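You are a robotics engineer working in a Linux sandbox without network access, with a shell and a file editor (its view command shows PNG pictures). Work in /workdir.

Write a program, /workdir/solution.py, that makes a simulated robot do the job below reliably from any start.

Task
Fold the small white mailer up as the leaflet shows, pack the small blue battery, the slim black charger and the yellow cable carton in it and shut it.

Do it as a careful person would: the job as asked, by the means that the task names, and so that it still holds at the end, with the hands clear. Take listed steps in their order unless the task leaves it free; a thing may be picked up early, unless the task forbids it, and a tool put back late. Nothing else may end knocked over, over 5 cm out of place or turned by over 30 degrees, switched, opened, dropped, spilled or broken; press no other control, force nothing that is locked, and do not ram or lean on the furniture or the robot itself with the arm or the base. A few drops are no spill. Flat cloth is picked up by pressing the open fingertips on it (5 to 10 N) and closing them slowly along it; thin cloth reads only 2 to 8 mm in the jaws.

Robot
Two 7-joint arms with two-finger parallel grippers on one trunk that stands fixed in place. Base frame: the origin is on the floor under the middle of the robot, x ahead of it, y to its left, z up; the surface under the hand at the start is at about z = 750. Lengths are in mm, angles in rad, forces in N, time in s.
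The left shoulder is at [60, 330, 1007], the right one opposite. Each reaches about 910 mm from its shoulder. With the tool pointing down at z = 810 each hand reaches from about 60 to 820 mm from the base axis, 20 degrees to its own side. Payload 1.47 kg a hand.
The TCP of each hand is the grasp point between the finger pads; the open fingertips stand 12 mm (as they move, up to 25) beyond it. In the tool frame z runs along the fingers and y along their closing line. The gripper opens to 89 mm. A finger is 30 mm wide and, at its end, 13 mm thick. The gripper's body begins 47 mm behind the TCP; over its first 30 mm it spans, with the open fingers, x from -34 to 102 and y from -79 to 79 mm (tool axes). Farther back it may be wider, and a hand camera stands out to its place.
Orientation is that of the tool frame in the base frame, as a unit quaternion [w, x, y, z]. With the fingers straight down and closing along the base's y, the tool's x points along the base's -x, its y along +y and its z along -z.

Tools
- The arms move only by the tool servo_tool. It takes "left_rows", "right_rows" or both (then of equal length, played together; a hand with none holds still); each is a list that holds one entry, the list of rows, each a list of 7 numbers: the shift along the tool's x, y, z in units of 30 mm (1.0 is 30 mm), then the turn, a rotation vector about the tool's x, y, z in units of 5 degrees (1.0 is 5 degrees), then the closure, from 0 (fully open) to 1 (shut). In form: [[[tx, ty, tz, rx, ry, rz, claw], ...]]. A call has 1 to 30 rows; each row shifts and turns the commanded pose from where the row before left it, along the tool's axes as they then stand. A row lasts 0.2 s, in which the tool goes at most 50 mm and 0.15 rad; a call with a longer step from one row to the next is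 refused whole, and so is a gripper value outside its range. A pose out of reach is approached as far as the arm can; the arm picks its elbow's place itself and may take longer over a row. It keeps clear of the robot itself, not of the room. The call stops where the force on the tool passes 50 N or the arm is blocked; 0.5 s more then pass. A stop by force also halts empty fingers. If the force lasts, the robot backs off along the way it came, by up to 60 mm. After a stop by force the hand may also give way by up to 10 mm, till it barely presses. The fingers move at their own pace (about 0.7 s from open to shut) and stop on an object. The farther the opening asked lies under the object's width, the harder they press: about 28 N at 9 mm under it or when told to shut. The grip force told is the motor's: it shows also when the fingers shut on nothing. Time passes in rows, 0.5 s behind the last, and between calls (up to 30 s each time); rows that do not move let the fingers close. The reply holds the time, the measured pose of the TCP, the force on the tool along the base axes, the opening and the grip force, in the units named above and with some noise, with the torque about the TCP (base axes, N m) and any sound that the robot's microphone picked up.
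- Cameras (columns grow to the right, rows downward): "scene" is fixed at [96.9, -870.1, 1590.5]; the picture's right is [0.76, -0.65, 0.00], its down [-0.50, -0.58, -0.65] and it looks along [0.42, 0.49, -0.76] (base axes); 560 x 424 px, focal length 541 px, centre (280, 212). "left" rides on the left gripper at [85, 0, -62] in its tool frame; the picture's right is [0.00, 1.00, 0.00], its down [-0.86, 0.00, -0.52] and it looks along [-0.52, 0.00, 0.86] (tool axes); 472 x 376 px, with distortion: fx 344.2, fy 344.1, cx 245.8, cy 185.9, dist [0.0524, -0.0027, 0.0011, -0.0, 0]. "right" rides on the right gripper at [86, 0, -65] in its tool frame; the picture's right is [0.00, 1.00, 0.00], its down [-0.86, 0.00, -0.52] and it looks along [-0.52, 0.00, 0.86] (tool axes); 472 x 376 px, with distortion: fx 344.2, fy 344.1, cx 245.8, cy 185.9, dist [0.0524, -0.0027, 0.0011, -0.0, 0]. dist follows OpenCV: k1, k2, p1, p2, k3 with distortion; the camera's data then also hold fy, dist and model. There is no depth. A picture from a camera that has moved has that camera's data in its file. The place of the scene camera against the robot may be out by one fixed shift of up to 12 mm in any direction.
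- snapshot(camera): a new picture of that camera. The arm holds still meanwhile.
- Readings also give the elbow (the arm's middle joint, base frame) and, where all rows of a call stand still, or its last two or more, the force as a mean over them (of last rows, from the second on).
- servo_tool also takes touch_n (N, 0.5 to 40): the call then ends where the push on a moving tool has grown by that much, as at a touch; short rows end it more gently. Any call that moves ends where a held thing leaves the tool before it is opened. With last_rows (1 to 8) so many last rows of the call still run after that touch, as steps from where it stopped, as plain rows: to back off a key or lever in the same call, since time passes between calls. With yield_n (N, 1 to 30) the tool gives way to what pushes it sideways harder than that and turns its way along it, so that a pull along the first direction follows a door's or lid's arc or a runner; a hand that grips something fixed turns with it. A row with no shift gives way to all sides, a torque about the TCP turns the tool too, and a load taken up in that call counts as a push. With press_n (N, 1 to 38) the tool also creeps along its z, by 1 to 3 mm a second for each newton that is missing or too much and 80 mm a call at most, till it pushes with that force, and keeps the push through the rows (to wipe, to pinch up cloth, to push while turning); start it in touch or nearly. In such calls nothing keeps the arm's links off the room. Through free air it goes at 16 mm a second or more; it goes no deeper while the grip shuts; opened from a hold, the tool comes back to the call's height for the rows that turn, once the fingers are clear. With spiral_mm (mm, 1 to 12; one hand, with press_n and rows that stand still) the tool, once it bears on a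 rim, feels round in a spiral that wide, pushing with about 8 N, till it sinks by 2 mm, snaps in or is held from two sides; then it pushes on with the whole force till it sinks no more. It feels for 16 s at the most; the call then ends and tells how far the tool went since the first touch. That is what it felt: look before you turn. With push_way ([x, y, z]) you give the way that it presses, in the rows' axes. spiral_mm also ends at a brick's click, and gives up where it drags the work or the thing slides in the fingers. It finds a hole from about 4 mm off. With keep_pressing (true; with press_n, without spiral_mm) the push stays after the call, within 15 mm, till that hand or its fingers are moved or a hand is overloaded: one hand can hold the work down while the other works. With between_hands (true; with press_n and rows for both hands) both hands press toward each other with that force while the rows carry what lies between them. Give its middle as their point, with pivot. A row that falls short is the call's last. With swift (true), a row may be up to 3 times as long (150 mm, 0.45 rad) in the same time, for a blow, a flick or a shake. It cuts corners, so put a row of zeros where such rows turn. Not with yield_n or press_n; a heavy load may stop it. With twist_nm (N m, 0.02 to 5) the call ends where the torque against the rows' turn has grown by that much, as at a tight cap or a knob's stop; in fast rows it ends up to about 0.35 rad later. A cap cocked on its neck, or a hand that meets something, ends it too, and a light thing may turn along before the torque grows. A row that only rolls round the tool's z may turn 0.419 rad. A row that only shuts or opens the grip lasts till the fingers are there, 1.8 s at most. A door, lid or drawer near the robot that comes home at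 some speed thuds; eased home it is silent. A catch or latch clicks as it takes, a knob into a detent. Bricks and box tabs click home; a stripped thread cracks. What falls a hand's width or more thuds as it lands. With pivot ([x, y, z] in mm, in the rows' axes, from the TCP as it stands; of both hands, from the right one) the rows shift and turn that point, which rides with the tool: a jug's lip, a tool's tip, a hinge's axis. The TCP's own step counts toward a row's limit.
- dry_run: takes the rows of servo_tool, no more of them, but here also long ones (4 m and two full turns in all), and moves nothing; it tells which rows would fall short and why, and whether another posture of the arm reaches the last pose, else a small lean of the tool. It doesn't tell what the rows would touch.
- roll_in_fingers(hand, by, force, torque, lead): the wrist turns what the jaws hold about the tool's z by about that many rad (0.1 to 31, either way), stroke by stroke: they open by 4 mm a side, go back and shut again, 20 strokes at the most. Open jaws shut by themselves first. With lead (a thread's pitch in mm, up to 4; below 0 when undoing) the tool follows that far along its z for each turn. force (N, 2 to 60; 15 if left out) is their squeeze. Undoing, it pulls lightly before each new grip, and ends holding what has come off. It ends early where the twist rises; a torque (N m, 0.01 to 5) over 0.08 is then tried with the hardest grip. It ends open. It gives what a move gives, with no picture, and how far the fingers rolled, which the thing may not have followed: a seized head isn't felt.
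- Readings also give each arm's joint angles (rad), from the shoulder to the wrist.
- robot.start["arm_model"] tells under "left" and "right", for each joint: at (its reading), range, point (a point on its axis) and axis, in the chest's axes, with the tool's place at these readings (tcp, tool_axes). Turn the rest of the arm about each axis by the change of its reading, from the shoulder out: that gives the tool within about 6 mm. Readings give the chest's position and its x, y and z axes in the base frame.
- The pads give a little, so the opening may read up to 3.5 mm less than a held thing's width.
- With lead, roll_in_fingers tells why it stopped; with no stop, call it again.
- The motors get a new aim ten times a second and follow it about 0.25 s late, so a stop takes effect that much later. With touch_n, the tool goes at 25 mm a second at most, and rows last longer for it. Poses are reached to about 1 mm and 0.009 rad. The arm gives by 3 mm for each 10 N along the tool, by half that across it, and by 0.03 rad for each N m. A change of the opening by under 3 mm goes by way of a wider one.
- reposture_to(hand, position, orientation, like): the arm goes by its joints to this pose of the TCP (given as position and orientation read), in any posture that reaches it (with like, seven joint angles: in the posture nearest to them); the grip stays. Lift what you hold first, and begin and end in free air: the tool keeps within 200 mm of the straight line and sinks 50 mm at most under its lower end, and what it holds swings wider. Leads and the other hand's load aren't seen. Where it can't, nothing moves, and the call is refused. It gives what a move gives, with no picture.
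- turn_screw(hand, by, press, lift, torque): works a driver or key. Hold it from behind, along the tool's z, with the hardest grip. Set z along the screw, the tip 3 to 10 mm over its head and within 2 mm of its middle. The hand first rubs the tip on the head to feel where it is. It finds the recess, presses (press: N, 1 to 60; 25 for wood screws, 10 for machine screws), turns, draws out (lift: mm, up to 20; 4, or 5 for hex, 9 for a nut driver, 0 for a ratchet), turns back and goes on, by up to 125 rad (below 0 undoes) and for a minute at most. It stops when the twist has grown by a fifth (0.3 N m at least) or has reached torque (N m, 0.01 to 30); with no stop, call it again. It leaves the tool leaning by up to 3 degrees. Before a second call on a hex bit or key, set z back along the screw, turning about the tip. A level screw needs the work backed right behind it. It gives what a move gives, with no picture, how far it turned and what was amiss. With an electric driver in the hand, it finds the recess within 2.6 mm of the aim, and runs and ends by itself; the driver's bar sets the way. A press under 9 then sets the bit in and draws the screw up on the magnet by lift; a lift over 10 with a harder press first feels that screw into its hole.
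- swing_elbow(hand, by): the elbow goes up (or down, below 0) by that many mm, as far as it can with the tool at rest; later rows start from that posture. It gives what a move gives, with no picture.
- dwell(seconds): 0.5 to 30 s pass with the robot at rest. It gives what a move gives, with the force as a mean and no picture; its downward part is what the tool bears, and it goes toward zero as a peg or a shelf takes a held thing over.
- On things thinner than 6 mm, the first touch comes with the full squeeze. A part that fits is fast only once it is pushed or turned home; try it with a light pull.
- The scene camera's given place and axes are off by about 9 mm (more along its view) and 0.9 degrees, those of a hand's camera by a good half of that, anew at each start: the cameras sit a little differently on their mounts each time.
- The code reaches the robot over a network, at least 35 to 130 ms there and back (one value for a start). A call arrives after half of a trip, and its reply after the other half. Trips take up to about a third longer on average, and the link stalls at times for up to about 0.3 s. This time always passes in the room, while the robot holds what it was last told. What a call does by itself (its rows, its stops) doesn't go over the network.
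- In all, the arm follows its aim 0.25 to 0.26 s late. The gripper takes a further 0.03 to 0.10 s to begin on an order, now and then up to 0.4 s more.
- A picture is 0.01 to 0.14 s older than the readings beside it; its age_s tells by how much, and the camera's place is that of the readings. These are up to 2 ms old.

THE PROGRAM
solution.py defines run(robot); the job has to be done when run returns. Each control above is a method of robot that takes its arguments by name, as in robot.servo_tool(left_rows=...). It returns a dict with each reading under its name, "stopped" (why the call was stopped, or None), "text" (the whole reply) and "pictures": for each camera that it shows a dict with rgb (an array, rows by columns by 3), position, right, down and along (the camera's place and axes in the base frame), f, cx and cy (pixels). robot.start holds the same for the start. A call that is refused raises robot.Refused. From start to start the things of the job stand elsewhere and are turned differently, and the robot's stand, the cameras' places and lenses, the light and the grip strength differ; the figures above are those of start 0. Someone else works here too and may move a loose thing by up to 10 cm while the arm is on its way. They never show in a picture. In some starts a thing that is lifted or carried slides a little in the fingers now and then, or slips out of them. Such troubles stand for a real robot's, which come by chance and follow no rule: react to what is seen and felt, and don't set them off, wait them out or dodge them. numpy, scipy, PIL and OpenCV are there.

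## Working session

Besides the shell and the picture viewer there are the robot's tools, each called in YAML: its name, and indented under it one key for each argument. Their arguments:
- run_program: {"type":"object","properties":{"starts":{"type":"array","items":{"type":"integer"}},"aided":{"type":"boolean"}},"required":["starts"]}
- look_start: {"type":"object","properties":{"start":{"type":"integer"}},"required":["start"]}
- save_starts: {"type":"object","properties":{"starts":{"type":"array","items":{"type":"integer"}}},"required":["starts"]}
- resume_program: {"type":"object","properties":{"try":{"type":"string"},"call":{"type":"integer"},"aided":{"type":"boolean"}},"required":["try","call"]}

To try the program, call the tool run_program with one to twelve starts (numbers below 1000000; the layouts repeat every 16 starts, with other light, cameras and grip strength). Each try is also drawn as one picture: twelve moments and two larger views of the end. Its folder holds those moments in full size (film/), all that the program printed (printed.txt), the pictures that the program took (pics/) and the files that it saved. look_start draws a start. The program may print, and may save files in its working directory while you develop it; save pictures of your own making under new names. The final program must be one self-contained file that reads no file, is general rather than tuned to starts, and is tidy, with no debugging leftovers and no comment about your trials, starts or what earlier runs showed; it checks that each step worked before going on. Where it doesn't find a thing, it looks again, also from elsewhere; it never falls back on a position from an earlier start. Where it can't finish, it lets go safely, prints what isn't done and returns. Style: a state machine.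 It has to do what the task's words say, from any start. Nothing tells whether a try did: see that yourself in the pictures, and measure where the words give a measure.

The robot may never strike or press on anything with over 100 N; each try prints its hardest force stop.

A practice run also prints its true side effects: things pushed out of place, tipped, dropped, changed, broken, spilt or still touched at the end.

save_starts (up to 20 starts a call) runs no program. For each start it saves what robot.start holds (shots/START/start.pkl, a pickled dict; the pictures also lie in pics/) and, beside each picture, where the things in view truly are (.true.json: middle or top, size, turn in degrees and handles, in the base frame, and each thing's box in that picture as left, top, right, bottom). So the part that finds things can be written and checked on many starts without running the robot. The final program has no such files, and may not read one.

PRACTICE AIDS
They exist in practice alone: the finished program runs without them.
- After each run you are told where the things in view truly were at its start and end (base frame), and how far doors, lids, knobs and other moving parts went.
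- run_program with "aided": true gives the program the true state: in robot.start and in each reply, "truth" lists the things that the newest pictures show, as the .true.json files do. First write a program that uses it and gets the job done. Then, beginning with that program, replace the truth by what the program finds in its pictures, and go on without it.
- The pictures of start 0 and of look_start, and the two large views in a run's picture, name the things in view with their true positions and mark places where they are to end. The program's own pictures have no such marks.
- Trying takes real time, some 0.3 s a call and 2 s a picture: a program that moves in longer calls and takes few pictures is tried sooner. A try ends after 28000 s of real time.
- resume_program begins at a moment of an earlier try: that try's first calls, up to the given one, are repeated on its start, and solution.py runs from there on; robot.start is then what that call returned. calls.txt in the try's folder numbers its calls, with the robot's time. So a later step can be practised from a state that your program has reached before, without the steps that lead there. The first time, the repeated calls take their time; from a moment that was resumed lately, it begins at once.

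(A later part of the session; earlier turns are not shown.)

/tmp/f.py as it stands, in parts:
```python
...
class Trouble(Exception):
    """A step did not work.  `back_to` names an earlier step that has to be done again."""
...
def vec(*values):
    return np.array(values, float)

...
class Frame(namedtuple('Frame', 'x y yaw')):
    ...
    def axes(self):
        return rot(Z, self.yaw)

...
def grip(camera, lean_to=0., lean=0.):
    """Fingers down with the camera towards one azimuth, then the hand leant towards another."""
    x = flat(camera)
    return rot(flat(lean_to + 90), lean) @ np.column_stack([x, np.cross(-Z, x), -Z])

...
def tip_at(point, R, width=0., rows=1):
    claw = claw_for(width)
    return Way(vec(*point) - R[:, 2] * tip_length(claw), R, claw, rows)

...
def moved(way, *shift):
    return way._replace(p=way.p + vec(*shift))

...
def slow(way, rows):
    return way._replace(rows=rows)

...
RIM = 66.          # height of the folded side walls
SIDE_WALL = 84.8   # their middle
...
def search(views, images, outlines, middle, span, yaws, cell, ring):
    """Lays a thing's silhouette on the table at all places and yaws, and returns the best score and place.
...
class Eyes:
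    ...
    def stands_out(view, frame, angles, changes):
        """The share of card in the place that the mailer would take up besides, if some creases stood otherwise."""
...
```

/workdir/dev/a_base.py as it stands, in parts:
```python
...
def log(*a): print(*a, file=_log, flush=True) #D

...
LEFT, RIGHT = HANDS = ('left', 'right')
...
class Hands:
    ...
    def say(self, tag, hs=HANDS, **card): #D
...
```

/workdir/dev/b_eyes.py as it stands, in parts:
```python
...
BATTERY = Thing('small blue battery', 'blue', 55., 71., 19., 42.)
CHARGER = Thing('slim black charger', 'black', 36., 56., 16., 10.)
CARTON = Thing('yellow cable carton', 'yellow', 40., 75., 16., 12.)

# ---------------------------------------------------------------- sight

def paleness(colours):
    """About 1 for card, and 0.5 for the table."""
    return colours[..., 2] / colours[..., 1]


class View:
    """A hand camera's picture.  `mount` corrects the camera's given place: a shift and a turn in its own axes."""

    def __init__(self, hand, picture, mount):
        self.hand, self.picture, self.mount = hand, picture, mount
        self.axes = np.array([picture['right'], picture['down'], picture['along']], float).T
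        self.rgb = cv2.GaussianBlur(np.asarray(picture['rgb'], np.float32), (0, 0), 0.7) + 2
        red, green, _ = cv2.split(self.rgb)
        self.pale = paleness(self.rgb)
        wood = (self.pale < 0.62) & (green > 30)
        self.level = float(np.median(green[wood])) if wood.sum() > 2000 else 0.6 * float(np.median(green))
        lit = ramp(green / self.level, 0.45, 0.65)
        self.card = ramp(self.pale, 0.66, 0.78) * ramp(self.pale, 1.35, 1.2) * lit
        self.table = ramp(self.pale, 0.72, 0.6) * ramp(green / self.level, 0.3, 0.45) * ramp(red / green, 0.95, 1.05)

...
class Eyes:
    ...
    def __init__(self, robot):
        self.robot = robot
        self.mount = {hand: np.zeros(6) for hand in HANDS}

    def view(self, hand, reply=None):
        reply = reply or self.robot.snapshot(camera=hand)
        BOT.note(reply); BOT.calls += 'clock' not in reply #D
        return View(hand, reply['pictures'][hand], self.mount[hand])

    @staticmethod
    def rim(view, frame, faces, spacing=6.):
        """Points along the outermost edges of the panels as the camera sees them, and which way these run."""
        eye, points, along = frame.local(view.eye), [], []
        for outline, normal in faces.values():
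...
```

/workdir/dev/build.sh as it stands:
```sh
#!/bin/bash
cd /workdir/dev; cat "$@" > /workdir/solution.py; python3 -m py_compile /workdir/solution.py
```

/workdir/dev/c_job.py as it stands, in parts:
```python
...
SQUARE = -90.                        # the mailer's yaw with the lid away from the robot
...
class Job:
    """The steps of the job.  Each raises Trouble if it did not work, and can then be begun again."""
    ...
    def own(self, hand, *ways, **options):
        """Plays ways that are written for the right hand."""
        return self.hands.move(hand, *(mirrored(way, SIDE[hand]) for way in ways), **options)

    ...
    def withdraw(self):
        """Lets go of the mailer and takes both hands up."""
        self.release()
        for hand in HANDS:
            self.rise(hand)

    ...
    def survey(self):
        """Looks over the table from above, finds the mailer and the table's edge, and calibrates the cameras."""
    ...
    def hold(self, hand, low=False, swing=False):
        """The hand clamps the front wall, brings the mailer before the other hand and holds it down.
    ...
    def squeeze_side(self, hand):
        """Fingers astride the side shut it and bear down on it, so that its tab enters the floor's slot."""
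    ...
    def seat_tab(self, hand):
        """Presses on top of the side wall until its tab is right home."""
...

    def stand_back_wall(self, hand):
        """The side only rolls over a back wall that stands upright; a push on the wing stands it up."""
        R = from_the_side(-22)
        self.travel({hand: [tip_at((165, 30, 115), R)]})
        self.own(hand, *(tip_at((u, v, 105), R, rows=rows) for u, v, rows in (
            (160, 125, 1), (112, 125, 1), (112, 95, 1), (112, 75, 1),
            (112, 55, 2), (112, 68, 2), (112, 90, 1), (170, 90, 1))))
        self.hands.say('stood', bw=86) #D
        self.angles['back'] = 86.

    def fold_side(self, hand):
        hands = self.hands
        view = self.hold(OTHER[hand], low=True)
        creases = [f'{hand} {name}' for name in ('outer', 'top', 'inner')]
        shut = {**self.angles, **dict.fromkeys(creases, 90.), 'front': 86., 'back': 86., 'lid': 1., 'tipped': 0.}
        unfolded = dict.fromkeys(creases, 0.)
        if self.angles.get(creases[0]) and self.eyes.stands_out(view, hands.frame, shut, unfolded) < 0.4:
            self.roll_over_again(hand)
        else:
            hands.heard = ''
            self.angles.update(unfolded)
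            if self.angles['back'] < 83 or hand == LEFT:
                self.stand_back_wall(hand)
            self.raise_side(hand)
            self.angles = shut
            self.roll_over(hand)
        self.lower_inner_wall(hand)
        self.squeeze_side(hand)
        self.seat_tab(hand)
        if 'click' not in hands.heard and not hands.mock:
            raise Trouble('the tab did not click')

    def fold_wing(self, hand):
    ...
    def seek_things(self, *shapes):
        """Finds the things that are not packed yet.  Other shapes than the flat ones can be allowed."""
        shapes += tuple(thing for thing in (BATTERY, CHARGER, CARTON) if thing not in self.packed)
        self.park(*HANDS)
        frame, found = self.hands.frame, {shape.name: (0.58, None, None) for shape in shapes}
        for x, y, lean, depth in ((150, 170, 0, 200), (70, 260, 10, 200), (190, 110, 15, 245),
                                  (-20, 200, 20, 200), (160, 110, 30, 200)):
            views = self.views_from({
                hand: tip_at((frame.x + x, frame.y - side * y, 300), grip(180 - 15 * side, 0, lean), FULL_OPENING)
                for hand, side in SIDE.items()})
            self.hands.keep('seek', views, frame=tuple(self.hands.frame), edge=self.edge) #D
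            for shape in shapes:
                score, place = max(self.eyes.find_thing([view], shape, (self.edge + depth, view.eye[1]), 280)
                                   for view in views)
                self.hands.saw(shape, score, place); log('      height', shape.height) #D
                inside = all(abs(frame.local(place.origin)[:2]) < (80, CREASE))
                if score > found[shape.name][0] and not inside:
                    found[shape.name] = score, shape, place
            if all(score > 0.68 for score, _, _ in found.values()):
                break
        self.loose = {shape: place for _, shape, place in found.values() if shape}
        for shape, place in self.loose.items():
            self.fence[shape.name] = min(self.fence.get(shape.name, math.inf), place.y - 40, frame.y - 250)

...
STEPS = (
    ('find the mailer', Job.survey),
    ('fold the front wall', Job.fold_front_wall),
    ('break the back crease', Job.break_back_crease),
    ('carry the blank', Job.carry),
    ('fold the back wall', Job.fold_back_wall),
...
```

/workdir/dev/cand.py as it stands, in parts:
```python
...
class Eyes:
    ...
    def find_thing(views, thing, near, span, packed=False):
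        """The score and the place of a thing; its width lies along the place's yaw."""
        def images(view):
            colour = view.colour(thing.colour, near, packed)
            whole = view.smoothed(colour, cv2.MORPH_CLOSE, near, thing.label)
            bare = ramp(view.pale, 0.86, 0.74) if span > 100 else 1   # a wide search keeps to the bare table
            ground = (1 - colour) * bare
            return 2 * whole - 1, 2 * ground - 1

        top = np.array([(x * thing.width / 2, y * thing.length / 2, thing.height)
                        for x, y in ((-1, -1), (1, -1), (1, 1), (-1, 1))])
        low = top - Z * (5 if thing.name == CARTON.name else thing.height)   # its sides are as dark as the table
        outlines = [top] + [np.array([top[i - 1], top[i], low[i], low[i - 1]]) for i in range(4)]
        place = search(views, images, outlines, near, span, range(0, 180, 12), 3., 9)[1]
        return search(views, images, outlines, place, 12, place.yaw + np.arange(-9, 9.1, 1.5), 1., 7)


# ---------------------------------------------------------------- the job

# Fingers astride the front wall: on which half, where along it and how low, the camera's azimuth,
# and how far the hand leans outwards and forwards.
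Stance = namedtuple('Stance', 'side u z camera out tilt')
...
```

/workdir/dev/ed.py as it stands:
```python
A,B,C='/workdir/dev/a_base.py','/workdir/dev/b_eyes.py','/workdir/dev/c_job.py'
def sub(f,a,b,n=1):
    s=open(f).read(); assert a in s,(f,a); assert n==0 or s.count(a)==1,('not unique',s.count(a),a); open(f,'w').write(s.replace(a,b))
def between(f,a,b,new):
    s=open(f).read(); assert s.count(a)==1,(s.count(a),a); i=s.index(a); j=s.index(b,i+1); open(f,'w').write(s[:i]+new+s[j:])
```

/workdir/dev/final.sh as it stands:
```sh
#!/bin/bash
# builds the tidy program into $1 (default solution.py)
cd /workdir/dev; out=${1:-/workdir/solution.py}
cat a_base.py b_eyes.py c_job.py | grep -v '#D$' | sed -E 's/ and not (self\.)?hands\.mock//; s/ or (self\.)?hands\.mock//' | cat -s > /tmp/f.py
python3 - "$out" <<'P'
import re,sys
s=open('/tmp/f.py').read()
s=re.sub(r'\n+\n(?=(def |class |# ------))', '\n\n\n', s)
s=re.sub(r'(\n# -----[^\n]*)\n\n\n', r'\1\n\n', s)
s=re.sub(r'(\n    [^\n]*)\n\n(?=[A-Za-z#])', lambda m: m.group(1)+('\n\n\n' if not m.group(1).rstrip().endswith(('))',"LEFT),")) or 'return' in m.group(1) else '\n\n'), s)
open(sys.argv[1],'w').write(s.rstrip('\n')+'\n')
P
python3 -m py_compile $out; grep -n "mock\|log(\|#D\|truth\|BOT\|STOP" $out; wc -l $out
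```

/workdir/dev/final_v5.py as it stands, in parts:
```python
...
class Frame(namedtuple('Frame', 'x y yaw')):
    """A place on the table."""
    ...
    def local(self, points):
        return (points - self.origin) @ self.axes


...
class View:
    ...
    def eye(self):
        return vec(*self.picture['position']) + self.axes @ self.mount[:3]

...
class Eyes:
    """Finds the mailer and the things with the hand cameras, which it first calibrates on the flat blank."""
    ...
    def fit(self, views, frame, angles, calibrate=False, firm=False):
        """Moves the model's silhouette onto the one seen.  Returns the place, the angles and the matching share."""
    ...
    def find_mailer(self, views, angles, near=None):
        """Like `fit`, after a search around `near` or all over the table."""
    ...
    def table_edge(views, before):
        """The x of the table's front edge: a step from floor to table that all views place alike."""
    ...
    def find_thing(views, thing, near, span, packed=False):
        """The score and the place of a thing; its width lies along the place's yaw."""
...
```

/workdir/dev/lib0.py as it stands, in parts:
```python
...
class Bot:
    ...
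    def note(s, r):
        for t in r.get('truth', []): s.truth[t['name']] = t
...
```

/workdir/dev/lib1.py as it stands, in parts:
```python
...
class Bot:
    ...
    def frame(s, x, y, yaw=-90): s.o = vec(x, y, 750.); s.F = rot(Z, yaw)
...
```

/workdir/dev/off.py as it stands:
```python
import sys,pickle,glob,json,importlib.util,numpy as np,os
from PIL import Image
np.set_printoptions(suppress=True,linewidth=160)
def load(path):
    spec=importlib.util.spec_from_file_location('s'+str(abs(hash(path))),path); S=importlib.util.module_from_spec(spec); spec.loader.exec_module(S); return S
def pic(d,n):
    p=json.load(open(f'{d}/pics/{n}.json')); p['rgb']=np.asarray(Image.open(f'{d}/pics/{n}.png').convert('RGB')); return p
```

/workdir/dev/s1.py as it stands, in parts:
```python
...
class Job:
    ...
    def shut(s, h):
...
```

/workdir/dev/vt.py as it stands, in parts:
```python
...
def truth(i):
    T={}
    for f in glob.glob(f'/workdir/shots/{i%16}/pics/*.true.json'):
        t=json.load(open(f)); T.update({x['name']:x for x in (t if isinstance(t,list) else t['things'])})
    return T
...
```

```bash
cd /workdir; sed -n 175,208p runs/096_start230/calls.txt | tr '\n' ';'; cat > /tmp/t2.py <<'E'
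import sys; sys.path.insert(0,'/workdir/dev')
from off import *
def tint(rgb):
    c=np.asarray(rgb,float)[::4,::4].reshape(-1,3)+2
    w=c[(c[:,0]>1.45*c[:,2])&(c[:,1]>40)]
    return (np.median(w/w[:,1:2],0) if len(w) else np.zeros(3)), len(w)/len(c)
dev=[];first=[];share=[]
for d in sorted(glob.glob('/workdir/runs/09[36]_start*')+glob.glob('/workdir/runs/08[147]_start*')):
    for h in ('left','right'):
        fs=sorted(glob.glob(f'{d}/pics/*_{h}.png'))[:14]
        if len(fs)<5: continue
        t=[tint(Image.open(f).convert('RGB')) for f in fs]; T=np.array([a for a,_ in t]); m=np.median(T,0)
        first.append((T[:3]/m)[:,[0,2]].ravel()); dev+=list((T/m)[:,[0,2]]); share+=[b for _,b in t]
first=np.array(first); dev=np.array(dev)
print(len(first)); print('first three',np.percentile(first,[0,5,50,95,100],axis=0).round(3)); print('all',np.percentile(dev,[0,1,5,50,95,99,100],axis=0).round(3).T); print(np.percentile(share,[0,1,5,50]))
E
python3 /tmp/t2.py
```

```text
175 348.4 s snapshot;176 351.1 s servo_tool;177 352.0 s servo_tool;178 353.7 s servo_tool;179 354.9 s servo_tool;180 357.0 s servo_tool;181 361.0 s servo_tool;182 364.4 s servo_tool;183 365.7 s servo_tool;184 367.5 s servo_tool;185 369.8 s servo_tool;186 372.8 s servo_tool;187 375.6 s servo_tool;188 377.2 s servo_tool;189 380.3 s servo_tool;190 383.2 s servo_tool;191 384.7 s servo_tool;192 387.8 s servo_tool;193 390.6 s servo_tool;194 392.2 s servo_tool;195 394.3 s servo_tool;196 395.7 s servo_tool;197 396.7 s servo_tool;198 397.6 s servo_tool;199 398.6 s servo_tool;200 399.8 s servo_tool;201 402.3 s servo_tool;202 403.9 s servo_tool;203 405.3 s servo_tool;204 406.7 s servo_tool;205 407.9 s servo_tool;206 413.2 s servo_tool;207 414.7 s servo_tool;208 414.8 s snapshot;120
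first three [[0.945 0.829 0.943 0.857 0.955 0.919]
 [0.989 0.897 0.982 0.931 0.989 0.948]
 [1.002 0.991 0.996 1.011 1.001 0.993]
 [1.016 1.035 1.009 1.066 1.01  1.069]
 [1.053 1.082 1.058 1.095 1.014 1.137]]
all [[0.941 0.974 0.986 1.    1.011 1.017 1.074]
 [0.829 0.896 0.933 1.    1.092 1.137 1.356]]
[0.07095204 0.10590876 0.13910476 0.38712586]
```

```bash
cd /workdir; cat > /tmp/t2.py <<'E'
import sys; sys.path.insert(0,'/workdir/dev')
from off import *
def tint(rgb):
    c=np.asarray(rgb,float)[::4,::4].reshape(-1,3)+2
    w=c[c[:,2]>=np.percentile(c[:,2],92)]
    return np.median(w/w[:,1:2],0)
def wood(rgb):
    c=np.asarray(rgb,float)[::4,::4].reshape(-1,3)+2
    w=c[(c[:,0]>1.45*c[:,2])&(c[:,1]>40)]
    return np.median(w/w[:,1:2],0)
dev=[];first=[];M=[];W=[]
for d in sorted(glob.glob('/workdir/runs/09[36]_start*')+glob.glob('/workdir/runs/08[147]_start*')):
    for h in ('left','right'):
        fs=sorted(glob.glob(f'{d}/pics/*_{h}.png'))[:12]
        if len(fs)<5: continue
        ims=[Image.open(f).convert('RGB') for f in fs]
        T=np.array([tint(i) for i in ims]); m=np.median(T,0); M.append(m); W.append(np.median([wood(i) for i in ims],0))
        first.append((T[:3]/m)[:,[0,2]].ravel()); dev+=list((T/m)[:,[0,2]])
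first=np.array(first); dev=np.array(dev); M=np.array(M); W=np.array(W); q=[0,2,10,50,90,98,100]
print('first three',np.percentile(first,[0,5,50,95,100],axis=0).round(3)); print('all',np.percentile(dev,[0,1,5,50,95,99,100],axis=0).round(3).T)
print('white',np.percentile(M,q,axis=0).T[[0,2]].round(2)); print('wood',np.percentile(W,q,axis=0).T[[0,2]].round(2)); print('wood/white',np.percentile(W/M,q,axis=0).T[[0,2]].round(2))
E
python3 /tmp/t2.py
```

```text
first three [[0.985 0.964 0.971 0.978 0.976 0.985]
 [0.994 0.99  0.993 0.99  0.992 0.998]
 [1.    1.001 1.    1.    0.999 1.001]
 [1.014 1.011 1.006 1.01  1.008 1.012]
 [1.029 1.019 1.027 1.018 1.028 1.04 ]]
all [[0.604 0.931 0.984 1.    1.02  1.049 1.131]
 [0.71  0.926 0.966 1.    1.017 1.071 2.076]]
white [[0.83 0.91 0.97 1.   1.05 1.1  1.12]
 [0.87 0.89 0.91 0.95 1.   1.01 1.11]]
wood [[1.   1.09 1.16 1.21 1.28 1.31 1.36]
 [0.46 0.48 0.49 0.52 0.56 0.59 0.63]]
wood/white [[1.17 1.19 1.2  1.21 1.22 1.24 1.27]
 [0.52 0.52 0.53 0.55 0.58 0.61 0.63]]
```

```bash
cd /workdir; PYTHONPATH=dev python3 - <<'E'
from ed import *
print([k for k in dir() if not k.startswith('_')])
B='/workdir/dev/b_eyes.py'
s=open(B).read()
def rep(a,b):
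    global s
    assert s.count(a)==1,(a,s.count(a)); s=s.replace(a,b)
rep('''class View:
    """A hand camera's picture.  `mount` corrects the camera's given place: a shift and a turn in its own axes."""

    def __init__(self, hand, picture, mount):
''','''def white_of(picture):
    """The tint of the brightest parts of a picture, which are white card."""
    colours = np.asarray(picture['rgb'], float)[::4, ::4].reshape(-1, 3) + 2
    brightest = colours[colours[:, 2] >= np.percentile(colours[:, 2], 92)]
    return np.median(brightest / brightest[:, 1:2], 0)


class View:
    """A hand camera's picture.

    `mount` corrects the camera's given place, by a shift and a turn in its own axes, and `white` its colour cast.
    """

    def __init__(self, hand, picture, mount, white):
''')
rep('''cv2.GaussianBlur(np.asarray(picture['rgb'], np.float32), (0, 0), 0.7) + 2''','''cv2.GaussianBlur(np.float32(picture['rgb'] * (CARD_TINT / white)), (0, 0), 0.7) + 2''')
rep('''# ---------------------------------------------------------------- sight

''','''# ---------------------------------------------------------------- sight

CARD_TINT = vec(1., 1., 0.95)   # red, green and blue of the card in a picture without a colour cast


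''')
rep('''        self.mount = {hand: np.zeros(6) for hand in HANDS}

    def view(self, hand, reply=None):
        reply = reply or self.robot.snapshot(camera=hand)
        BOT.note(reply); BOT.calls += 'clock' not in reply #D
        return View(hand, reply['pictures'][hand], self.mount[hand])
''','''        self.mount = {hand: np.zeros(6) for hand in HANDS}
        self.whites = {hand: [] for hand in HANDS}

    def view(self, hand, reply=None):
        reply = reply or self.robot.snapshot(camera=hand)
        BOT.note(reply); BOT.calls += 'clock' not in reply #D
        picture = reply['pictures'][hand]
        if len(self.whites[hand]) < 5:   # the first pictures show much of the blank
            self.whites[hand].append(white_of(picture))
        return View(hand, picture, self.mount[hand], np.median(self.whites[hand], 0))
''')
open(B,'w').write(s)
E
dev/final.sh /tmp/new.py; python3 - <<'E'
import pickle,glob
for k in ('look','seek','closer','survey'):
    fs=sorted(glob.glob(f'/workdir/runs/*/{k}_*.pkl')); 
    import collections
    print(k,collections.Counter(f.split('/')[3][:3] for f in fs).most_common(12))
    d=pickle.load(open(fs[-1],'rb')); print(list(d), len(d['truth']))
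E
```

```text
['A', 'B', 'C', 'between', 'sub']
1829 /tmp/new.py
look [('079', 292), ('080', 279), ('070', 278), ('076', 266), ('067', 209), ('068', 209), ('065', 154), ('091', 13), ('092', 13), ('089', 12), ('088', 11), ('074', 6)]
['pictures', 'truth', 'hands', 'frame', 'angles', 'held'] 34
seek [('076', 26), ('070', 21), ('088', 17), ('068', 16), ('079', 16), ('080', 16), ('089', 16), ('085', 15), ('067', 12), ('086', 5), ('065', 4), ('094', 2)]
['pictures', 'truth', 'hands', 'frame', 'edge'] 31
closer [('076', 67), ('080', 65), ('079', 64), ('070', 61), ('067', 44), ('068', 44), ('065', 20), ('089', 8), ('088', 6), ('086', 5), ('094', 5), ('095', 5)]
['pictures', 'truth', 'hands', 'frame', 'thing'] 34
survey [('070', 18), ('079', 13), ('080', 13), ('076', 12), ('068', 10), ('067', 8), ('065', 6), ('094', 2), ('083', 1), ('085', 1), ('086', 1), ('088', 1)]
['pictures', 'truth', 'hands', 'frame', 'angles'] 22
```

```bash
cd /workdir; cat >> dev/off.py <<'E'
_w={}
def whites(S,d):
    if d not in _w:
        _w[d]={}
        for h in ('left','right'):
            fs=sorted(glob.glob(f'{d}/pics/*_{h}.png'))[:5]
            _w[d][h]=np.median([S.white_of({'rgb':np.asarray(Image.open(f).convert('RGB'))}) for f in fs],0) if fs else S.CARD_TINT
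    return _w[d]
def mkview(S,d,h,p,m):
    return S.View(h,p,m,whites(S,d)[h]) if hasattr(S,'white_of') else S.View(h,p,m)
E
cat > dev/reg_look.py <<'E'
import sys; sys.path.insert(0,'/workdir/dev')
from off import *
import cv2; cv2.setNumThreads(1)
O,N=load('/workdir/dev/final_v5.py'),load('/tmp/new.py'); out=[]
fs=[f for f in sorted(glob.glob('/workdir/runs/*/look_*.pkl')) if f.split('/')[3][:3] in ('070','076','079','080','068')][int(sys.argv[1])::2]
for f in fs:
    d=pickle.load(open(f,'rb')); D=os.path.dirname(f); h,p,m=d['pictures'][0]; row=[]
    for S in (O,N):
        e=S.Eyes(None); e.mount[h][:]=m; v=mkview(S,D,h,p,e.mount[h]); b=S.Frame(*d['frame'])
        place,a,sh=e.fit([v],b,d['angles'])
        if sh<0.8:
            r=e.fit([v],b,d['angles'],firm=True)
            if r[2]>sh: place,a,sh=r
        t=d['truth'].get('small white mailer')
        row+=[sh,np.hypot(place.x-t['centre'][0],place.y-t['centre'][1]) if t else np.nan]
    out.append((f,d['held'],*row))
pickle.dump(out,open(f'/tmp/look{sys.argv[1]}.pkl','wb'))
E
export OMP_NUM_THREADS=1 OPENBLAS_NUM_THREADS=1; time (python3 dev/reg_look.py 0 & python3 dev/reg_look.py 1; wait); python3 - <<'E'
import pickle,numpy as np
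o=pickle.load(open('/tmp/look0.pkl','rb'))+pickle.load(open('/tmp/look1.pkl','rb')); a=np.array([r[1:] for r in o],float)
for held in (0,1):
    b=a[a[:,0]==held]; print('held',held,len(b))
    for n,c in (('share old',1),('share new',3)): print(n,np.percentile(b[:,c],[0,0.5,1,5,25,50]).round(2))
    for n,c in (('err old',2),('err new',4)): print(n,np.nanpercentile(b[:,c],[50,90,99,100]).round(1))
for i in np.argsort(a[:,3]-a[:,1])[:6]: print(o[i][0][14:],a[i].round(2))
E
```

```text
held 0 920
share old [0.37 0.68 0.73 0.8  0.88 0.92]
share new [0.37 0.68 0.73 0.8  0.88 0.92]
err old [ 1.8  3.5  6.2 20.1]
err new [ 1.8  3.5  6.2 20.1]
held 1 404
share old [0.7  0.75 0.78 0.82 0.88 0.91]
share new [0.7  0.75 0.78 0.82 0.88 0.91]
err old [2.8 4.2 5.6 6.6]
err new [2.8 4.2 5.6 6.6]
068_start32/look_011.pkl [0.   0.86 3.38 0.86 3.38]
068_start32/look_039.pkl [0.   0.85 3.45 0.85 3.45]
068_start32/look_068.pkl [0.   0.94 1.96 0.94 1.96]
068_start32/look_098.pkl [1.   0.87 3.88 0.87 3.88]
068_start32/look_127.pkl [1.   0.88 3.58 0.88 3.58]
068_start32/look_169.pkl [0.   0.88 0.3  0.88 0.3 ]
real	7m12.034s
user	14m9.899s
sys	0m4.210s
```

```bash
cd /workdir; ls runs/070_start*/pics 2>&1 | head -3; python3 - <<'E'
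s=open('/workdir/dev/off.py').read()
s=s.replace("""            _w[d][h]=np.median([S.white_of({'rgb':np.asarray(Image.open(f).convert('RGB'))}) for f in fs],0) if fs else S.CARD_TINT""",
"""            ps=[{'rgb':np.asarray(Image.open(f).convert('RGB'))} for f in fs]
            if not ps: ps=[p for f in sorted(glob.glob(f'{d}/survey_*.pkl'))[:1] for hh,p,_ in pickle.load(open(f,'rb'))['pictures'] if hh==h]
            _w[d][h]=np.median([S.white_of(p) for p in ps],0) if ps else S.CARD_TINT""")
open('/workdir/dev/off.py','w').write(s)
s=open('/workdir/dev/reg_look.py').read()
s=s.replace("[int(sys.argv[1])::2]","[int(sys.argv[1])*3::7]")
open('/workdir/dev/reg_look.py','w').write(s)
E
cat > /tmp/sum.py <<'E'
import pickle,numpy as np
o=pickle.load(open('/tmp/look0.pkl','rb'))+pickle.load(open('/tmp/look1.pkl','rb')); a=np.array([r[1:] for r in o],float)
for held in (0,1):
    b=a[a[:,0]==held]; print('held',held,len(b))
    for n,c in (('share old',1),('share new',3)): print(n,np.percentile(b[:,c],[0,0.5,1,5,25,50]).round(2))
    for n,c in (('err old',2),('err new',4)): print(n,np.nanpercentile(b[:,c],[50,90,99,100]).round(1))
for i in np.argsort(a[:,3]-a[:,1])[:4]: print(o[i][0][14:],a[i].round(2))
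E
export OMP_NUM_THREADS=1 OPENBLAS_NUM_THREADS=1; time (python3 dev/reg_look.py 0 & python3 dev/reg_look.py 1; wait); python3 /tmp/sum.py
```

```text
ls: cannot access 'runs/070_start*/pics': No such file or directory
held 0 265
share old [0.66 0.74 0.75 0.8  0.88 0.91]
share new [0.65 0.74 0.74 0.81 0.88 0.91]
err old [ 1.8  3.5  5.9 12.1]
err new [1.8 3.5 5.8 8. ]
held 1 114
share old [0.75 0.77 0.78 0.83 0.88 0.92]
share new [0.78 0.8  0.81 0.84 0.88 0.91]
err old [2.7 4.2 6.  6.6]
err new [2.6 4.1 6.  6.6]
079_start133/look_071.pkl [0.   0.97 1.89 0.83 2.49]
079_start137/look_313.pkl [1.   0.98 3.39 0.89 2.29]
079_start137/look_175.pkl [0.   0.98 1.67 0.89 1.7 ]
080_start149/look_301.pkl [0.   1.   1.84 0.93 1.41]
real	1m59.009s
user	3m54.509s
sys	0m0.950s
```

```bash
cd /workdir; cat > /tmp/t3.py <<'E'
import sys; sys.path.insert(0,'/workdir/dev')
from off import *
d='/workdir/runs/096_start223'
for S in (load('/workdir/dev/final_v5.py'),load('/tmp/new.py')):
    e=S.Eyes(None); V=lambda n: mkview(S,d,n.split('_')[1],pic(d,n),e.mount[n.split('_')[1]])
    vs=[V(n) for n in ('000_left','000_right','003_left','004_right','009_left','010_right')]
    p,a,sh=e.find_mailer(vs[-4:],{}); p,a,sh=e.fit(vs,p,a,calibrate=True); print(np.round(p),round(sh,2),e.table_edge(vs,p.x-80))
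    for n in ('014_left','022_left'): r=e.fit([V(n)],p,a); print(n,np.round(r[0],1),round(r[2],2))
E
python3 /tmp/t3.py
cat > dev/reg_seek.py <<'E'
import sys; sys.path.insert(0,'/workdir/dev')
from off import *
import cv2; cv2.setNumThreads(1)
S=load('/tmp/new.py'); out=[]
fs=sorted(glob.glob('/workdir/runs/*/seek_*.pkl'))[int(sys.argv[1])::2]
for f in fs:
    d=pickle.load(open(f,'rb')); D=os.path.dirname(f)
    if not d['truth']: continue
    for h,p,m in d['pictures']:
        v=mkview(S,D,h,p,m)
        for th in (S.BATTERY,S.CHARGER,S.CARTON):
            t=d['truth'].get(th.name)
            if not t: continue
            s,pl=S.Eyes.find_thing([v],th,(d['edge']+245,v.eye[1]),280)
            s2,pl2=S.Eyes.find_thing([v],th,pl,12)
            fr=S.Frame(*d['frame']); inside=all(abs(fr.local(pl.origin)[:2])<(80,51.6))
            out.append((f,h,th.name,s,s2,np.hypot(pl.x-t['centre'][0],pl.y-t['centre'][1]),inside,pl.x-d['edge'],pl.y))
pickle.dump(out,open(f'/tmp/seek{sys.argv[1]}.pkl','wb'))
E
export OMP_NUM_THREADS=1 OPENBLAS_NUM_THREADS=1; time (python3 dev/reg_seek.py 0 & python3 dev/reg_seek.py 1; wait); python3 - <<'E'
import pickle,numpy as np
o=pickle.load(open('/tmp/seek0.pkl','rb'))+pickle.load(open('/tmp/seek1.pkl','rb'))
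for n in sorted({r[2] for r in o}):
    T=[r for r in o if r[2]==n and r[5]<15 and not r[6]]; F=[r for r in o if r[2]==n and r[5]>40 and not r[6]]
    print(n,len(T),len(F),'true wide',np.percentile([r[3] for r in T],[0,5,25,50]).round(2),'close',np.percentile([r[4] for r in T],[0,5,25,50]).round(2))
    for r in sorted(F,key=lambda r:-(r[3]+r[4]))[:5]: print('   F',r[0][14:],r[1],np.round(r[3:],2))
    for r in sorted(T,key=lambda r:r[3])[:4]: print('   T',r[0][14:],r[1],np.round(r[3:],2))
E
```

```text
[477.  24. 279.] 0.96 280.0
014_left [480.8  22.9 279.2] 0.5
022_left [480.9  22.8 279.2] 0.5
[477.  24. 279.] 0.99 278.0
014_left [478.8  25.2 279. ] 0.88
022_left [479.1  24.1 278.9] 0.86
slim black charger 102 233 true wide [0.43 0.54 0.8  0.83] close [0.43 0.54 0.8  0.83]
   F 080_start153/seek_214.pkl left [  0.46   0.68 346.5    0.   454.   272.5 ]
   F 067_start20/seek_300.pkl right [ 6.4000e-01  4.5000e-01  4.6602e+02  0.0000e+00  4.2100e+02 -1.4871e+02]
   F 076_start67/seek_206.pkl left [  0.55   0.53 298.42   0.   461.   124.9 ]
   F 095_start214/seek_042.pkl left [  0.51   0.56 287.1    0.   441.   190.5 ]
   F 076_start67/seek_257.pkl left [  0.52   0.54 368.22   0.   460.   124.29]
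   T 085_start191/seek_074.pkl right [   0.43    0.43   14.49    0.    353.   -260.4 ]
   T 085_start191/seek_049.pkl right [   0.43    0.43   14.62    0.    353.   -260.7 ]
   T 086_start191/seek_020.pkl right [   0.44    0.43   14.4     0.    353.   -260.2 ]
   T 089_start191/seek_020.pkl right [   0.44    0.43   14.4     0.    353.   -260.2 ]
small blue battery 164 175 true wide [0.51 0.74 0.83 0.85] close [0.56 0.84 0.86 0.89]
   F 079_start141/seek_211.pkl right [ 1.5000e-01  1.5000e-01  5.0295e+02  0.0000e+00  1.7200e+02 -3.3591e+02]
   F 089_start191/seek_130.pkl right [1.4000e-01 1.4000e-01 1.3427e+02 0.0000e+00 2.0900e+02 1.3350e+02]
   F 088_start191/seek_082.pkl right [1.4000e-01 1.4000e-01 1.3563e+02 0.0000e+00 2.1500e+02 1.3010e+02]
   F 085_start191/seek_090.pkl right [1.4000e-01 1.4000e-01 1.3668e+02 0.0000e+00 2.0500e+02 1.3240e+02]
   F 088_start191/seek_167.pkl right [1.4000e-01 1.4000e-01 1.6825e+02 0.0000e+00 2.0600e+02 1.3380e+02]
   T 089_start191/seek_157.pkl left [  0.51   0.56   3.4    0.    91.   128.4 ]
   T 067_start20/seek_219.pkl left [  0.66   0.83   1.03   0.   357.   346.74]
   T 067_start20/seek_232.pkl left [  0.69   0.85   1.     0.   357.   346.95]
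   T 070_start48/seek_209.pkl left [  0.7    0.88   0.78   0.   384.   161.22]
yellow cable carton 127 209 true wide [0.18 0.7  0.89 0.92] close [0.18 0.74 0.9  0.92]
   F 076_start69/seek_202.pkl left [  0.62   0.5  190.02   0.   495.   -10.67]
   F 079_start143/seek_220.pkl left [ 5.9000e-01  5.2000e-01  1.9936e+02  0.0000e+00  5.2400e+02 -4.9200e+01]
   F 068_start47/seek_301.pkl left [ 5.2000e-01  4.0000e-01  4.3801e+02  0.0000e+00  5.0100e+02 -5.6300e+01]
   F 068_start47/seek_346.pkl left [ 5.0000e-01  3.8000e-01  4.3603e+02  0.0000e+00  4.9900e+02 -5.7910e+01]
   F 068_start47/seek_331.pkl left [ 5.0000e-01  3.6000e-01  4.4001e+02  0.0000e+00  5.0300e+02 -5.6200e+01]
   T 085_start191/seek_032.pkl right [ 1.800e-01  1.800e-01  8.320e+00  0.000e+00  3.630e+02 -1.747e+02]
   T 085_start191/seek_061.pkl right [ 1.900e-01  1.900e-01  8.080e+00  0.000e+00  3.630e+02 -1.759e+02]
   T 088_start191/seek_078.pkl right [ 1.900e-01  2.000e-01  6.540e+00  0.000e+00  3.650e+02 -1.744e+02]
   T 089_start191/seek_078.pkl right [ 2.000e-01  2.000e-01  7.200e+00  0.000e+00  3.640e+02 -1.753e+02]
real	5m54.233s
user	11m41.234s
sys	0m0.883s
```

```bash
cd /workdir; cp dev/c_job.py dev/c_job_v5.py; PYTHONPATH=dev python3 - <<'E'
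from ed import *
sub(B,'''        return search(views, images, outlines, place, 12, place.yaw + np.arange(-9, 9.1, 1.5), 1., 7)
''','''        return search(views, images, outlines, place, 12, place.yaw + np.arange(-9, 9.1, 1.5), 1., 7)

    def spot_thing(self, view, thing, near):
        """A wide search.  A very clear match counts even where the thing lies against something else."""
        score, place = self.find_thing([view], thing, near, 280)
        return max(score, self.find_thing([view], thing, place, 12)[0] - 0.15), place
''')
sub(C,'''                score, place = max(self.eyes.find_thing([view], shape, (self.edge + depth, view.eye[1]), 280)
                                   for view in views)
''','''                score, place = max(self.eyes.spot_thing(view, shape, (self.edge + depth, view.eye[1]))
                                   for view in views)
''')
sub(C,'''    def stand_back_wall(self, hand):''','''    def latch_side(self, hand, sprung):
        """Gets the tab into its slot.  If no click is heard, this is done twice, and the side has to stay shut."""
        hands, astride = self.hands, tip_at((SIDE_WALL - 2, -12, 10), grip(270), 30)
        for again in (False, True):
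            if again:
                self.own(hand, slow(moved(astride, 0, 0, RIM), 4))
                if self.own(hand, astride, step=5, touch_n=5):
                    raise Trouble('the fingers met the top of the side wall')
            self.squeeze_side(hand)
            self.seat_tab(hand)
            if 'click' in hands.heard or hands.mock:
                return
            if self.eyes.stands_out(self.eyes.view(hand), hands.frame, self.angles, sprung) > 0.4:
                raise Trouble('the side has sprung out')

    def stand_back_wall(self, hand):''')
sub(C,'''        self.squeeze_side(hand)
        self.seat_tab(hand)
        if 'click' not in hands.heard and not hands.mock:
            raise Trouble('the tab did not click')
''','''        self.latch_side(hand, dict.fromkeys(creases, 55.))
''')
E
cat > dev/x7.py <<'E'


def run(robot):
    job = Job(robot); hands = job.hands
    for h in HANDS: job.eyes.view(h)
    t = hands.truth['small white mailer']; log(sorted((k[19:], round(v['now'], 1)) for k, v in hands.truth.items() if 'now' in v and 'mailer' in k))
    job.edge = EDGE; hands.frame = Frame(*t['centre'][:2], t['yaw']); job.home = Frame(*t['centre'][:2], SQUARE)
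    job.angles = {'front': 86., 'back': 86., 'lid': 1., **{f'{h} {n}': 90. for h in HANDS for n in ('outer', 'top', 'inner', 'front ear', 'back ear')}}
    setup(job)
    for name, step, *a in STEPS[FIRST:LAST]:
        log('==', name)
        for _ in range(4):
            try:
                if job.lost: job.survey()
                step(job, *a); break
            except (Trouble, robot.Refused) as trouble:
                print('TROUBLE', name, trouble); log('TROUBLE', trouble); job.loose = {}; job.withdraw()
        else: return
    print('DONE')
E
cat > /tmp/t3.py <<'E'
import sys; sys.path.insert(0,'/workdir/dev')
from off import *
S=load('/tmp/new.py')
for d in ('/workdir/runs/096_start228','/workdir/runs/096_start230'):
    e=S.Eyes(None); V=lambda n: mkview(S,d,n.split('_')[1],pic(d,n),e.mount[n.split('_')[1]])
    vs=[V(os.path.basename(n)[:-4]) for n in sorted(glob.glob(d+'/pics/*t.png'))[:6]]
    p,a,sh=e.find_mailer(vs[-4:],{}); p,a,sh=e.fit(vs,p,a,calibrate=True); print(np.round(p),round(sh,2),e.table_edge(vs,p.x-80),{h:m.round(1).tolist() for h,m in e.mount.items()})
E
dev/final.sh /tmp/new.py; python3 /tmp/t3.py; sed -n 300,318p runs/096_start228/calls.txt | tr '\n' ';'
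```

```text
1846 /tmp/new.py
[514. 186. 159.] 0.99 278.0 {'left': [-5.4, -5.8, 12.8, 0.6, -0.6, -3.2], 'right': [1.1, -3.0, 9.1, -2.1, 0.5, 1.2]}
[571.  95. 310.] 0.99 382.0 {'left': [-1.1, -4.5, 4.0, -3.0, -0.0, -2.2], 'right': [-0.5, -1.8, 10.0, -0.8, 1.7, 1.1]}
300 601.8 s servo_tool;301 603.4 s servo_tool;302 605.7 s servo_tool;303 608.9 s reposture_to;304 611.8 s reposture_to;305 613.7 s servo_tool;306 614.8 s servo_tool;307 616.9 s servo_tool;308 618.5 s servo_tool;309 618.5 s snapshot;310 618.6 s snapshot;311 622.3 s servo_tool;312 623.6 s servo_tool;313 623.7 s snapshot;314 623.8 s snapshot;315 627.3 s servo_tool;316 628.7 s servo_tool;317 628.8 s snapshot;318 628.9 s snapshot;
```

```bash
cd /workdir; cat > dev/x7a.py <<'E'
EDGE, FIRST, LAST = 278, 11, 12
def setup(job):
    job.eyes.mount[LEFT][:] = [-5.4, -5.8, 12.8, 0.6, -0.6, -3.2]; job.eyes.mount[RIGHT][:] = [1.1, -3.0, 9.1, -2.1, 0.5, 1.2]
    job.withdraw(); job.survey()
    job.packed = {CHARGER: Frame(-60, 0, 0), CARTON: Frame(58, 0, 0)}; job.handled = BATTERY
    job.fence = {t.name: job.hands.frame.y - 250 for t in (BATTERY, CHARGER, CARTON)}
E
dev/build.sh a_base.py b_eyes.py c_job.py x7.py x7a.py
```

```text
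(no output)
```

resume_program:
  try: "096_start228"
  call: 308
  aided: true

```text
start 228: the program ran to its end; ended at 717 s after 38 calls; force stops 0; side effects: none; picture: runs/097_start228/film.png
truly, at the start (base frame, mm): small white mailer middle [515.0, 186.0, 751.0], turned 159.0 degrees; small blue battery middle [636.0, 347.0, 759.0], turned -174.0 degrees; small white mailer inside top [513.0, 182.0, 753.0], turned 159.0 degrees; slim black charger middle [627.0, -95.0, 758.0], turned -134.0 degrees; yellow cable carton middle [627.0, -180.0, 758.0], turned -80.0 degrees; small white mailer right front ear middle [444.0, 301.0, 751.0], turned to -0.0 degrees (shut 90.0, open 0.0); small white mailer right outer wall middle [403.0, 229.0, 751.0], turned to -0.0 degrees (shut 90.0, open 0.0); small white mailer front wall middle [545.0, 263.0, 751.0], turned to -0.0 degrees (shut 90.0, open 0.0); small white mailer right wall top middle [370.0, 242.0, 751.0], turned to -0.0 degrees (shut 90.0, open 0.0); small white mailer right inner wall middle [339.0, 254.0, 751.0], turned to -0.0 degrees (shut 90.0, open 0.0); red switch of the socket block middle [430.0, 555.0, 778.0], turned to -12.0 degrees (shut -12.0, open 12.0); small white mailer tuck flap middle [427.0, -40.0, 751.0], turned to -0.0 degrees (shut 90.0, open 0.0); small white mailer right back ear middle [385.0, 149.0, 751.0], turned to 0.0 degrees (shut 90.0, open 0.0); small white mailer lid middle [455.0, 33.0, 751.0], turned to -0.0 degrees (shut 90.0, open 0.0); small white mailer right lid wing middle [362.0, 69.0, 751.0], turned to 0.0 degrees (shut 90.0, open 0.0); small white mailer left front ear middle [644.0, 223.0, 751.0], turned to -0.0 degrees (shut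 90.0, open 0.0)
truly, at the end (base frame, mm): small white mailer middle [373.0, 92.0, 751.0], turned -90.0 degrees; small blue battery middle [377.0, 96.0, 762.0], turned 90.0 degrees; small white mailer inside top [377.0, 92.0, 753.0], turned -90.0 degrees; slim black charger middle [378.0, 144.0, 761.0], turned -91.0 degrees; yellow cable carton middle [375.0, 42.0, 761.0], turned 91.0 degrees; small white mailer tuck flap middle [439.0, 92.0, 942.0], turned to 1.0 degrees (shut 90.0, open 0.0); small white mailer lid middle [433.0, 92.0, 864.0], turned to 0.4 degrees (shut 90.0, open 0.0); small white mailer left lid wing middle [433.0, 192.0, 864.0], turned to 1.2 degrees (shut 90.0, open 0.0); small white mailer right lid wing middle [433.0, -8.0, 864.0], turned to 0.0 degrees (shut 90.0, open 0.0); small white mailer left wall top middle [373.0, 177.0, 815.0], turned to 90.4 degrees (shut 90.0, open 0.0); small white mailer right wall top middle [373.0, 7.0, 815.0], turned to 89.6 degrees (shut 90.0, open 0.0); small white mailer back wall middle [427.0, 92.0, 783.0], turned to 85.3 degrees (shut 90.0, open 0.0); small white mailer front wall middle [319.0, 92.0, 783.0], turned to 85.5 degrees (shut 90.0, open 0.0); small white mailer left inner wall middle [373.0, 173.0, 784.0], turned to 89.0 degrees (shut 90.0, open 0.0); small white mailer right inner wall middle [373.0, 10.0, 784.0], turned to 89.8 degrees (shut 90.0, open 0.0); small white mailer left back ear middle [404.0, 177.0, 783.0], turned to 89.4 degrees (shut 90.0, open 0.0)
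truly, parts that move: small white mailer right front ear turns from 90 (shut) to 0 (open) degrees: -0 at the start, -30.8 to 172 on the way, 89.4 at the end; small white mailer right outer wall turns from 90 (shut) to 0 (open) degrees: -0 at the start, -0.1 to 90.7 on the way, 89.5 at the end; small white mailer front wall turns from 90 (shut) to 0 (open) degrees: -0 at the start, -0 to 148.3 on the way, 85.5 at the end; small white mailer right wall top turns from 90 (shut) to 0 (open) degrees: -0 at the start, -1 to 95.7 on the way, 89.6 at the end; small white mailer right inner wall turns from 90 (shut) to 0 (open) degrees: -0 at the start, -0.1 to 101.6 on the way, 89.8 at the end; red switch of the socket block turns from -12 (shut) to 12 (open) degrees: -12 at the start, -12 to -12 on the way, -12 at the end; small white mailer tuck flap turns from 90 (shut) to 0 (open) degrees: -0 at the start, -0 to 3 on the way, 1 at the end; small white mailer right back ear turns from 90 (shut) to 0 (open) degrees: 0 at the start, -42.3 to 172 on the way, 89.4 at the end
DONE
```

```bash
cd /workdir; grep -v "^   \[.*look" runs/097_start228/log.txt | cut -c1-170 | head -24; cat > dev/x7b.py <<'E'
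EDGE, FIRST, LAST = 382, 0, 0
def setup(job):
    hands = job.hands
    job.eyes.mount[LEFT][:] = [-1.1, -4.5, 4.0, -3.0, -0.0, -2.2]; job.eyes.mount[RIGHT][:] = [-0.5, -1.8, 10.0, -0.8, 1.7, 1.1]
    job.hold(LEFT, low=True)
    job.own(RIGHT, tip_at((150, -20, 150), grip(200)), tip_at((90, -10, 136), grip(270)))
    job.own(RIGHT, tip_at((83, -12, 76), grip(270), 30, 4), tip_at((83, -12, 10), grip(270), 30, 6))
    type(hands).heard = property(lambda s: '', lambda s, v: v and log('HEARD', v))
    job.latch_side(RIGHT, {f'right {n}': 55. for n in ('outer', 'top', 'inner')})
    hands.say('end')
E
dev/build.sh a_base.py b_eyes.py c_job.py x7.py x7b.py
```

```text
[('left back ear', 89.4), ('left inner wall', 89.0), ('left lid wing', 1.2), ('left outer wall', 89.5), ('left wall top', 90.4), ('lid', 0.4), ('right back ear', 89.4), (
edge 278 {'left': [-5.4, -5.8, 12.8, 0.6, -0.6, -3.2], 'right': [1.1, -3.0, 9.1, -2.1, 0.5, 1.2]}
== pack the battery
   [20] saw small blue battery 0.23 [437.0, 299.0, 0.0] err 31 -28 -78
      height 55.0
   [20] saw small blue battery 0.21 [433.0, 307.0, 170.0] err 27 -20 -88
      height 71.0
   [20] saw small blue battery 0.19 [419.0, 313.0, -2.0] err 13 -14 -80
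      height 19.0
   [24] saw small blue battery 0.61 [404.0, 326.0, 45.0] err -2 -1 -33
      height 55.0
   [24] saw small blue battery 0.57 [382.0, 333.0, 166.0] err -24 6 88
      height 71.0
   [24] saw small blue battery 0.89 [406.0, 326.0, 78.0] err 0 -1 0
      height 19.0
grasp small blue battery 22 -12
   [27] saw small blue battery 0.83 [406.0, 326.0, 81.0] err 0 -1 3
[30] gripped t=698 l(-233 33 8)F(0 0 -1)w55.7 bw=85 lbe=89 lfe=89 liw=89 low=90 lwt=90 rwt=90 M(1 0 1) y-0 t0
[35] down t=712 l(-3 4 23)F(-1 -0 -1)w54.7 bw=85 fw=86 lbe=89 lfe=89 liw=89 low=90 lwt=90 riw=90 row=90 rwt=90 M(1 0 1) y-0 t0
   [38] saw small blue battery 0.96 [377.0, 96.0, 90.0] err -0 -0 0
packed [-4.  5. -0.]
```

resume_program:
  try: "096_start230"
  call: 208
  aided: true

```text
start 230: the program ran to its end; ended at 498 s after 51 calls; force stops 0; side effects: spares mailer front is still touched; picture: runs/098_start230/film.png
truly, at the start (base frame, mm): small white mailer middle [571.0, 96.0, 751.0], turned -50.0 degrees; small blue battery middle [681.0, 348.0, 759.0], turned 177.0 degrees; small white mailer inside top [574.0, 98.0, 753.0], turned -50.0 degrees; slim black charger middle [795.0, -64.0, 758.0], turned -29.0 degrees; yellow cable carton middle [789.0, -208.0, 758.0], turned -32.0 degrees; small white mailer left inner wall middle [449.0, 240.0, 751.0], turned to -0.0 degrees (shut 90.0, open 0.0); small white mailer left wall top middle [471.0, 214.0, 751.0], turned to -0.0 degrees (shut 90.0, open 0.0); small white mailer left outer wall middle [493.0, 187.0, 751.0], turned to -0.0 degrees (shut 90.0, open 0.0); small white mailer left front ear middle [439.0, 125.0, 751.0], turned to -0.0 degrees (shut 90.0, open 0.0); small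 white mailer left back ear middle [564.0, 230.0, 751.0], turned to 0.0 degrees (shut 90.0, open 0.0); small white mailer right front ear middle [578.0, -39.0, 751.0], turned to -0.0 degrees (shut 90.0, open 0.0); small white mailer front wall middle [508.0, 42.0, 751.0], turned to 0.0 degrees (shut 90.0, open 0.0); small white mailer back wall middle [635.0, 149.0, 751.0], turned to -0.0 degrees (shut 90.0, open 0.0); small white mailer left lid wing middle [632.0, 278.0, 751.0], turned to 0.0 degrees (shut 90.0, open 0.0); red switch of the socket block middle [530.0, 455.0, 778.0], turned to -12.0 degrees (shut -12.0, open 12.0); small white mailer right outer wall middle [649.0, 4.0, 751.0], turned to -0.0 degrees (shut 90.0, open 0.0)
truly, at the end (base frame, mm): small white mailer middle [438.0, 80.0, 752.0], turned -90.0 degrees; small blue battery middle [681.0, 348.0, 759.0], turned 177.0 degrees; small white mailer inside top [442.0, 80.0, 753.0], turned -90.0 degrees; slim black charger middle [795.0, -64.0, 758.0], turned -29.0 degrees; yellow cable carton middle [789.0, -208.0, 758.0], turned -32.0 degrees; small white mailer left front ear middle [406.0, 165.0, 783.0], turned to 89.4 degrees (shut 90.0, open 0.0); small white mailer front wall middle [384.0, 80.0, 783.0], turned to 85.2 degrees (shut 90.0, open 0.0); small white mailer left inner wall middle [437.0, 161.0, 785.0], turned to 96.5 degrees (shut 90.0, open 0.0); small white mailer left outer wall middle [437.0, 168.0, 783.0], turned to 89.6 degrees (shut 90.0, open 0.0); small white mailer left wall top middle [437.0, 165.0, 815.0], turned to 82.8 degrees (shut 90.0, open 0.0); small white mailer right lid wing middle [497.0, -20.0, 864.0], turned to 0.0 degrees (shut 90.0, open 0.0); small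 white mailer right wall top middle [438.0, -5.0, 815.0], turned to 91.0 degrees (shut 90.0, open 0.0); small white mailer left back ear middle [468.0, 165.0, 783.0], turned to 89.4 degrees (shut 90.0, open 0.0); small white mailer lid middle [496.0, 80.0, 864.0], turned to 0.5 degrees (shut 90.0, open 0.0); small white mailer right inner wall middle [438.0, -1.0, 784.0], turned to 88.3 degrees (shut 90.0, open 0.0); small white mailer right outer wall middle [439.0, -9.0, 783.0], turned to 89.5 degrees (shut 90.0, open 0.0)
truly, parts that move: small white mailer left inner wall turns from 90 (shut) to 0 (open) degrees: -0 at the start, -0 to 108.6 on the way, 96.5 at the end; small white mailer left wall top turns from 90 (shut) to 0 (open) degrees: -0 at the start, -0 to 97.2 on the way, 82.8 at the end; small white mailer left outer wall turns from 90 (shut) to 0 (open) degrees: -0 at the start, -0 to 90.4 on the way, 89.6 at the end; small white mailer left front ear turns from 90 (shut) to 0 (open) degrees: -0 at the start, -39.3 to 172 on the way, 89.4 at the end; small white mailer left back ear turns from 90 (shut) to 0 (open) degrees: 0 at the start, -46.9 to 172 on the way, 89.4 at the end; small white mailer right front ear turns from 90 (shut) to 0 (open) degrees: -0 at the start, -39.3 to 172 on the way, 91.2 at the end; small white mailer front wall turns from 90 (shut) to 0 (open) degrees: 0 at the start, 0 to 150.5 on the way, 85.2 at the end; small white mailer back wall turns from 90 (shut) to 0 (open) degrees: -0 at the start, -0 to 154.3 on the way, 86.3 at the end
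DONE
```

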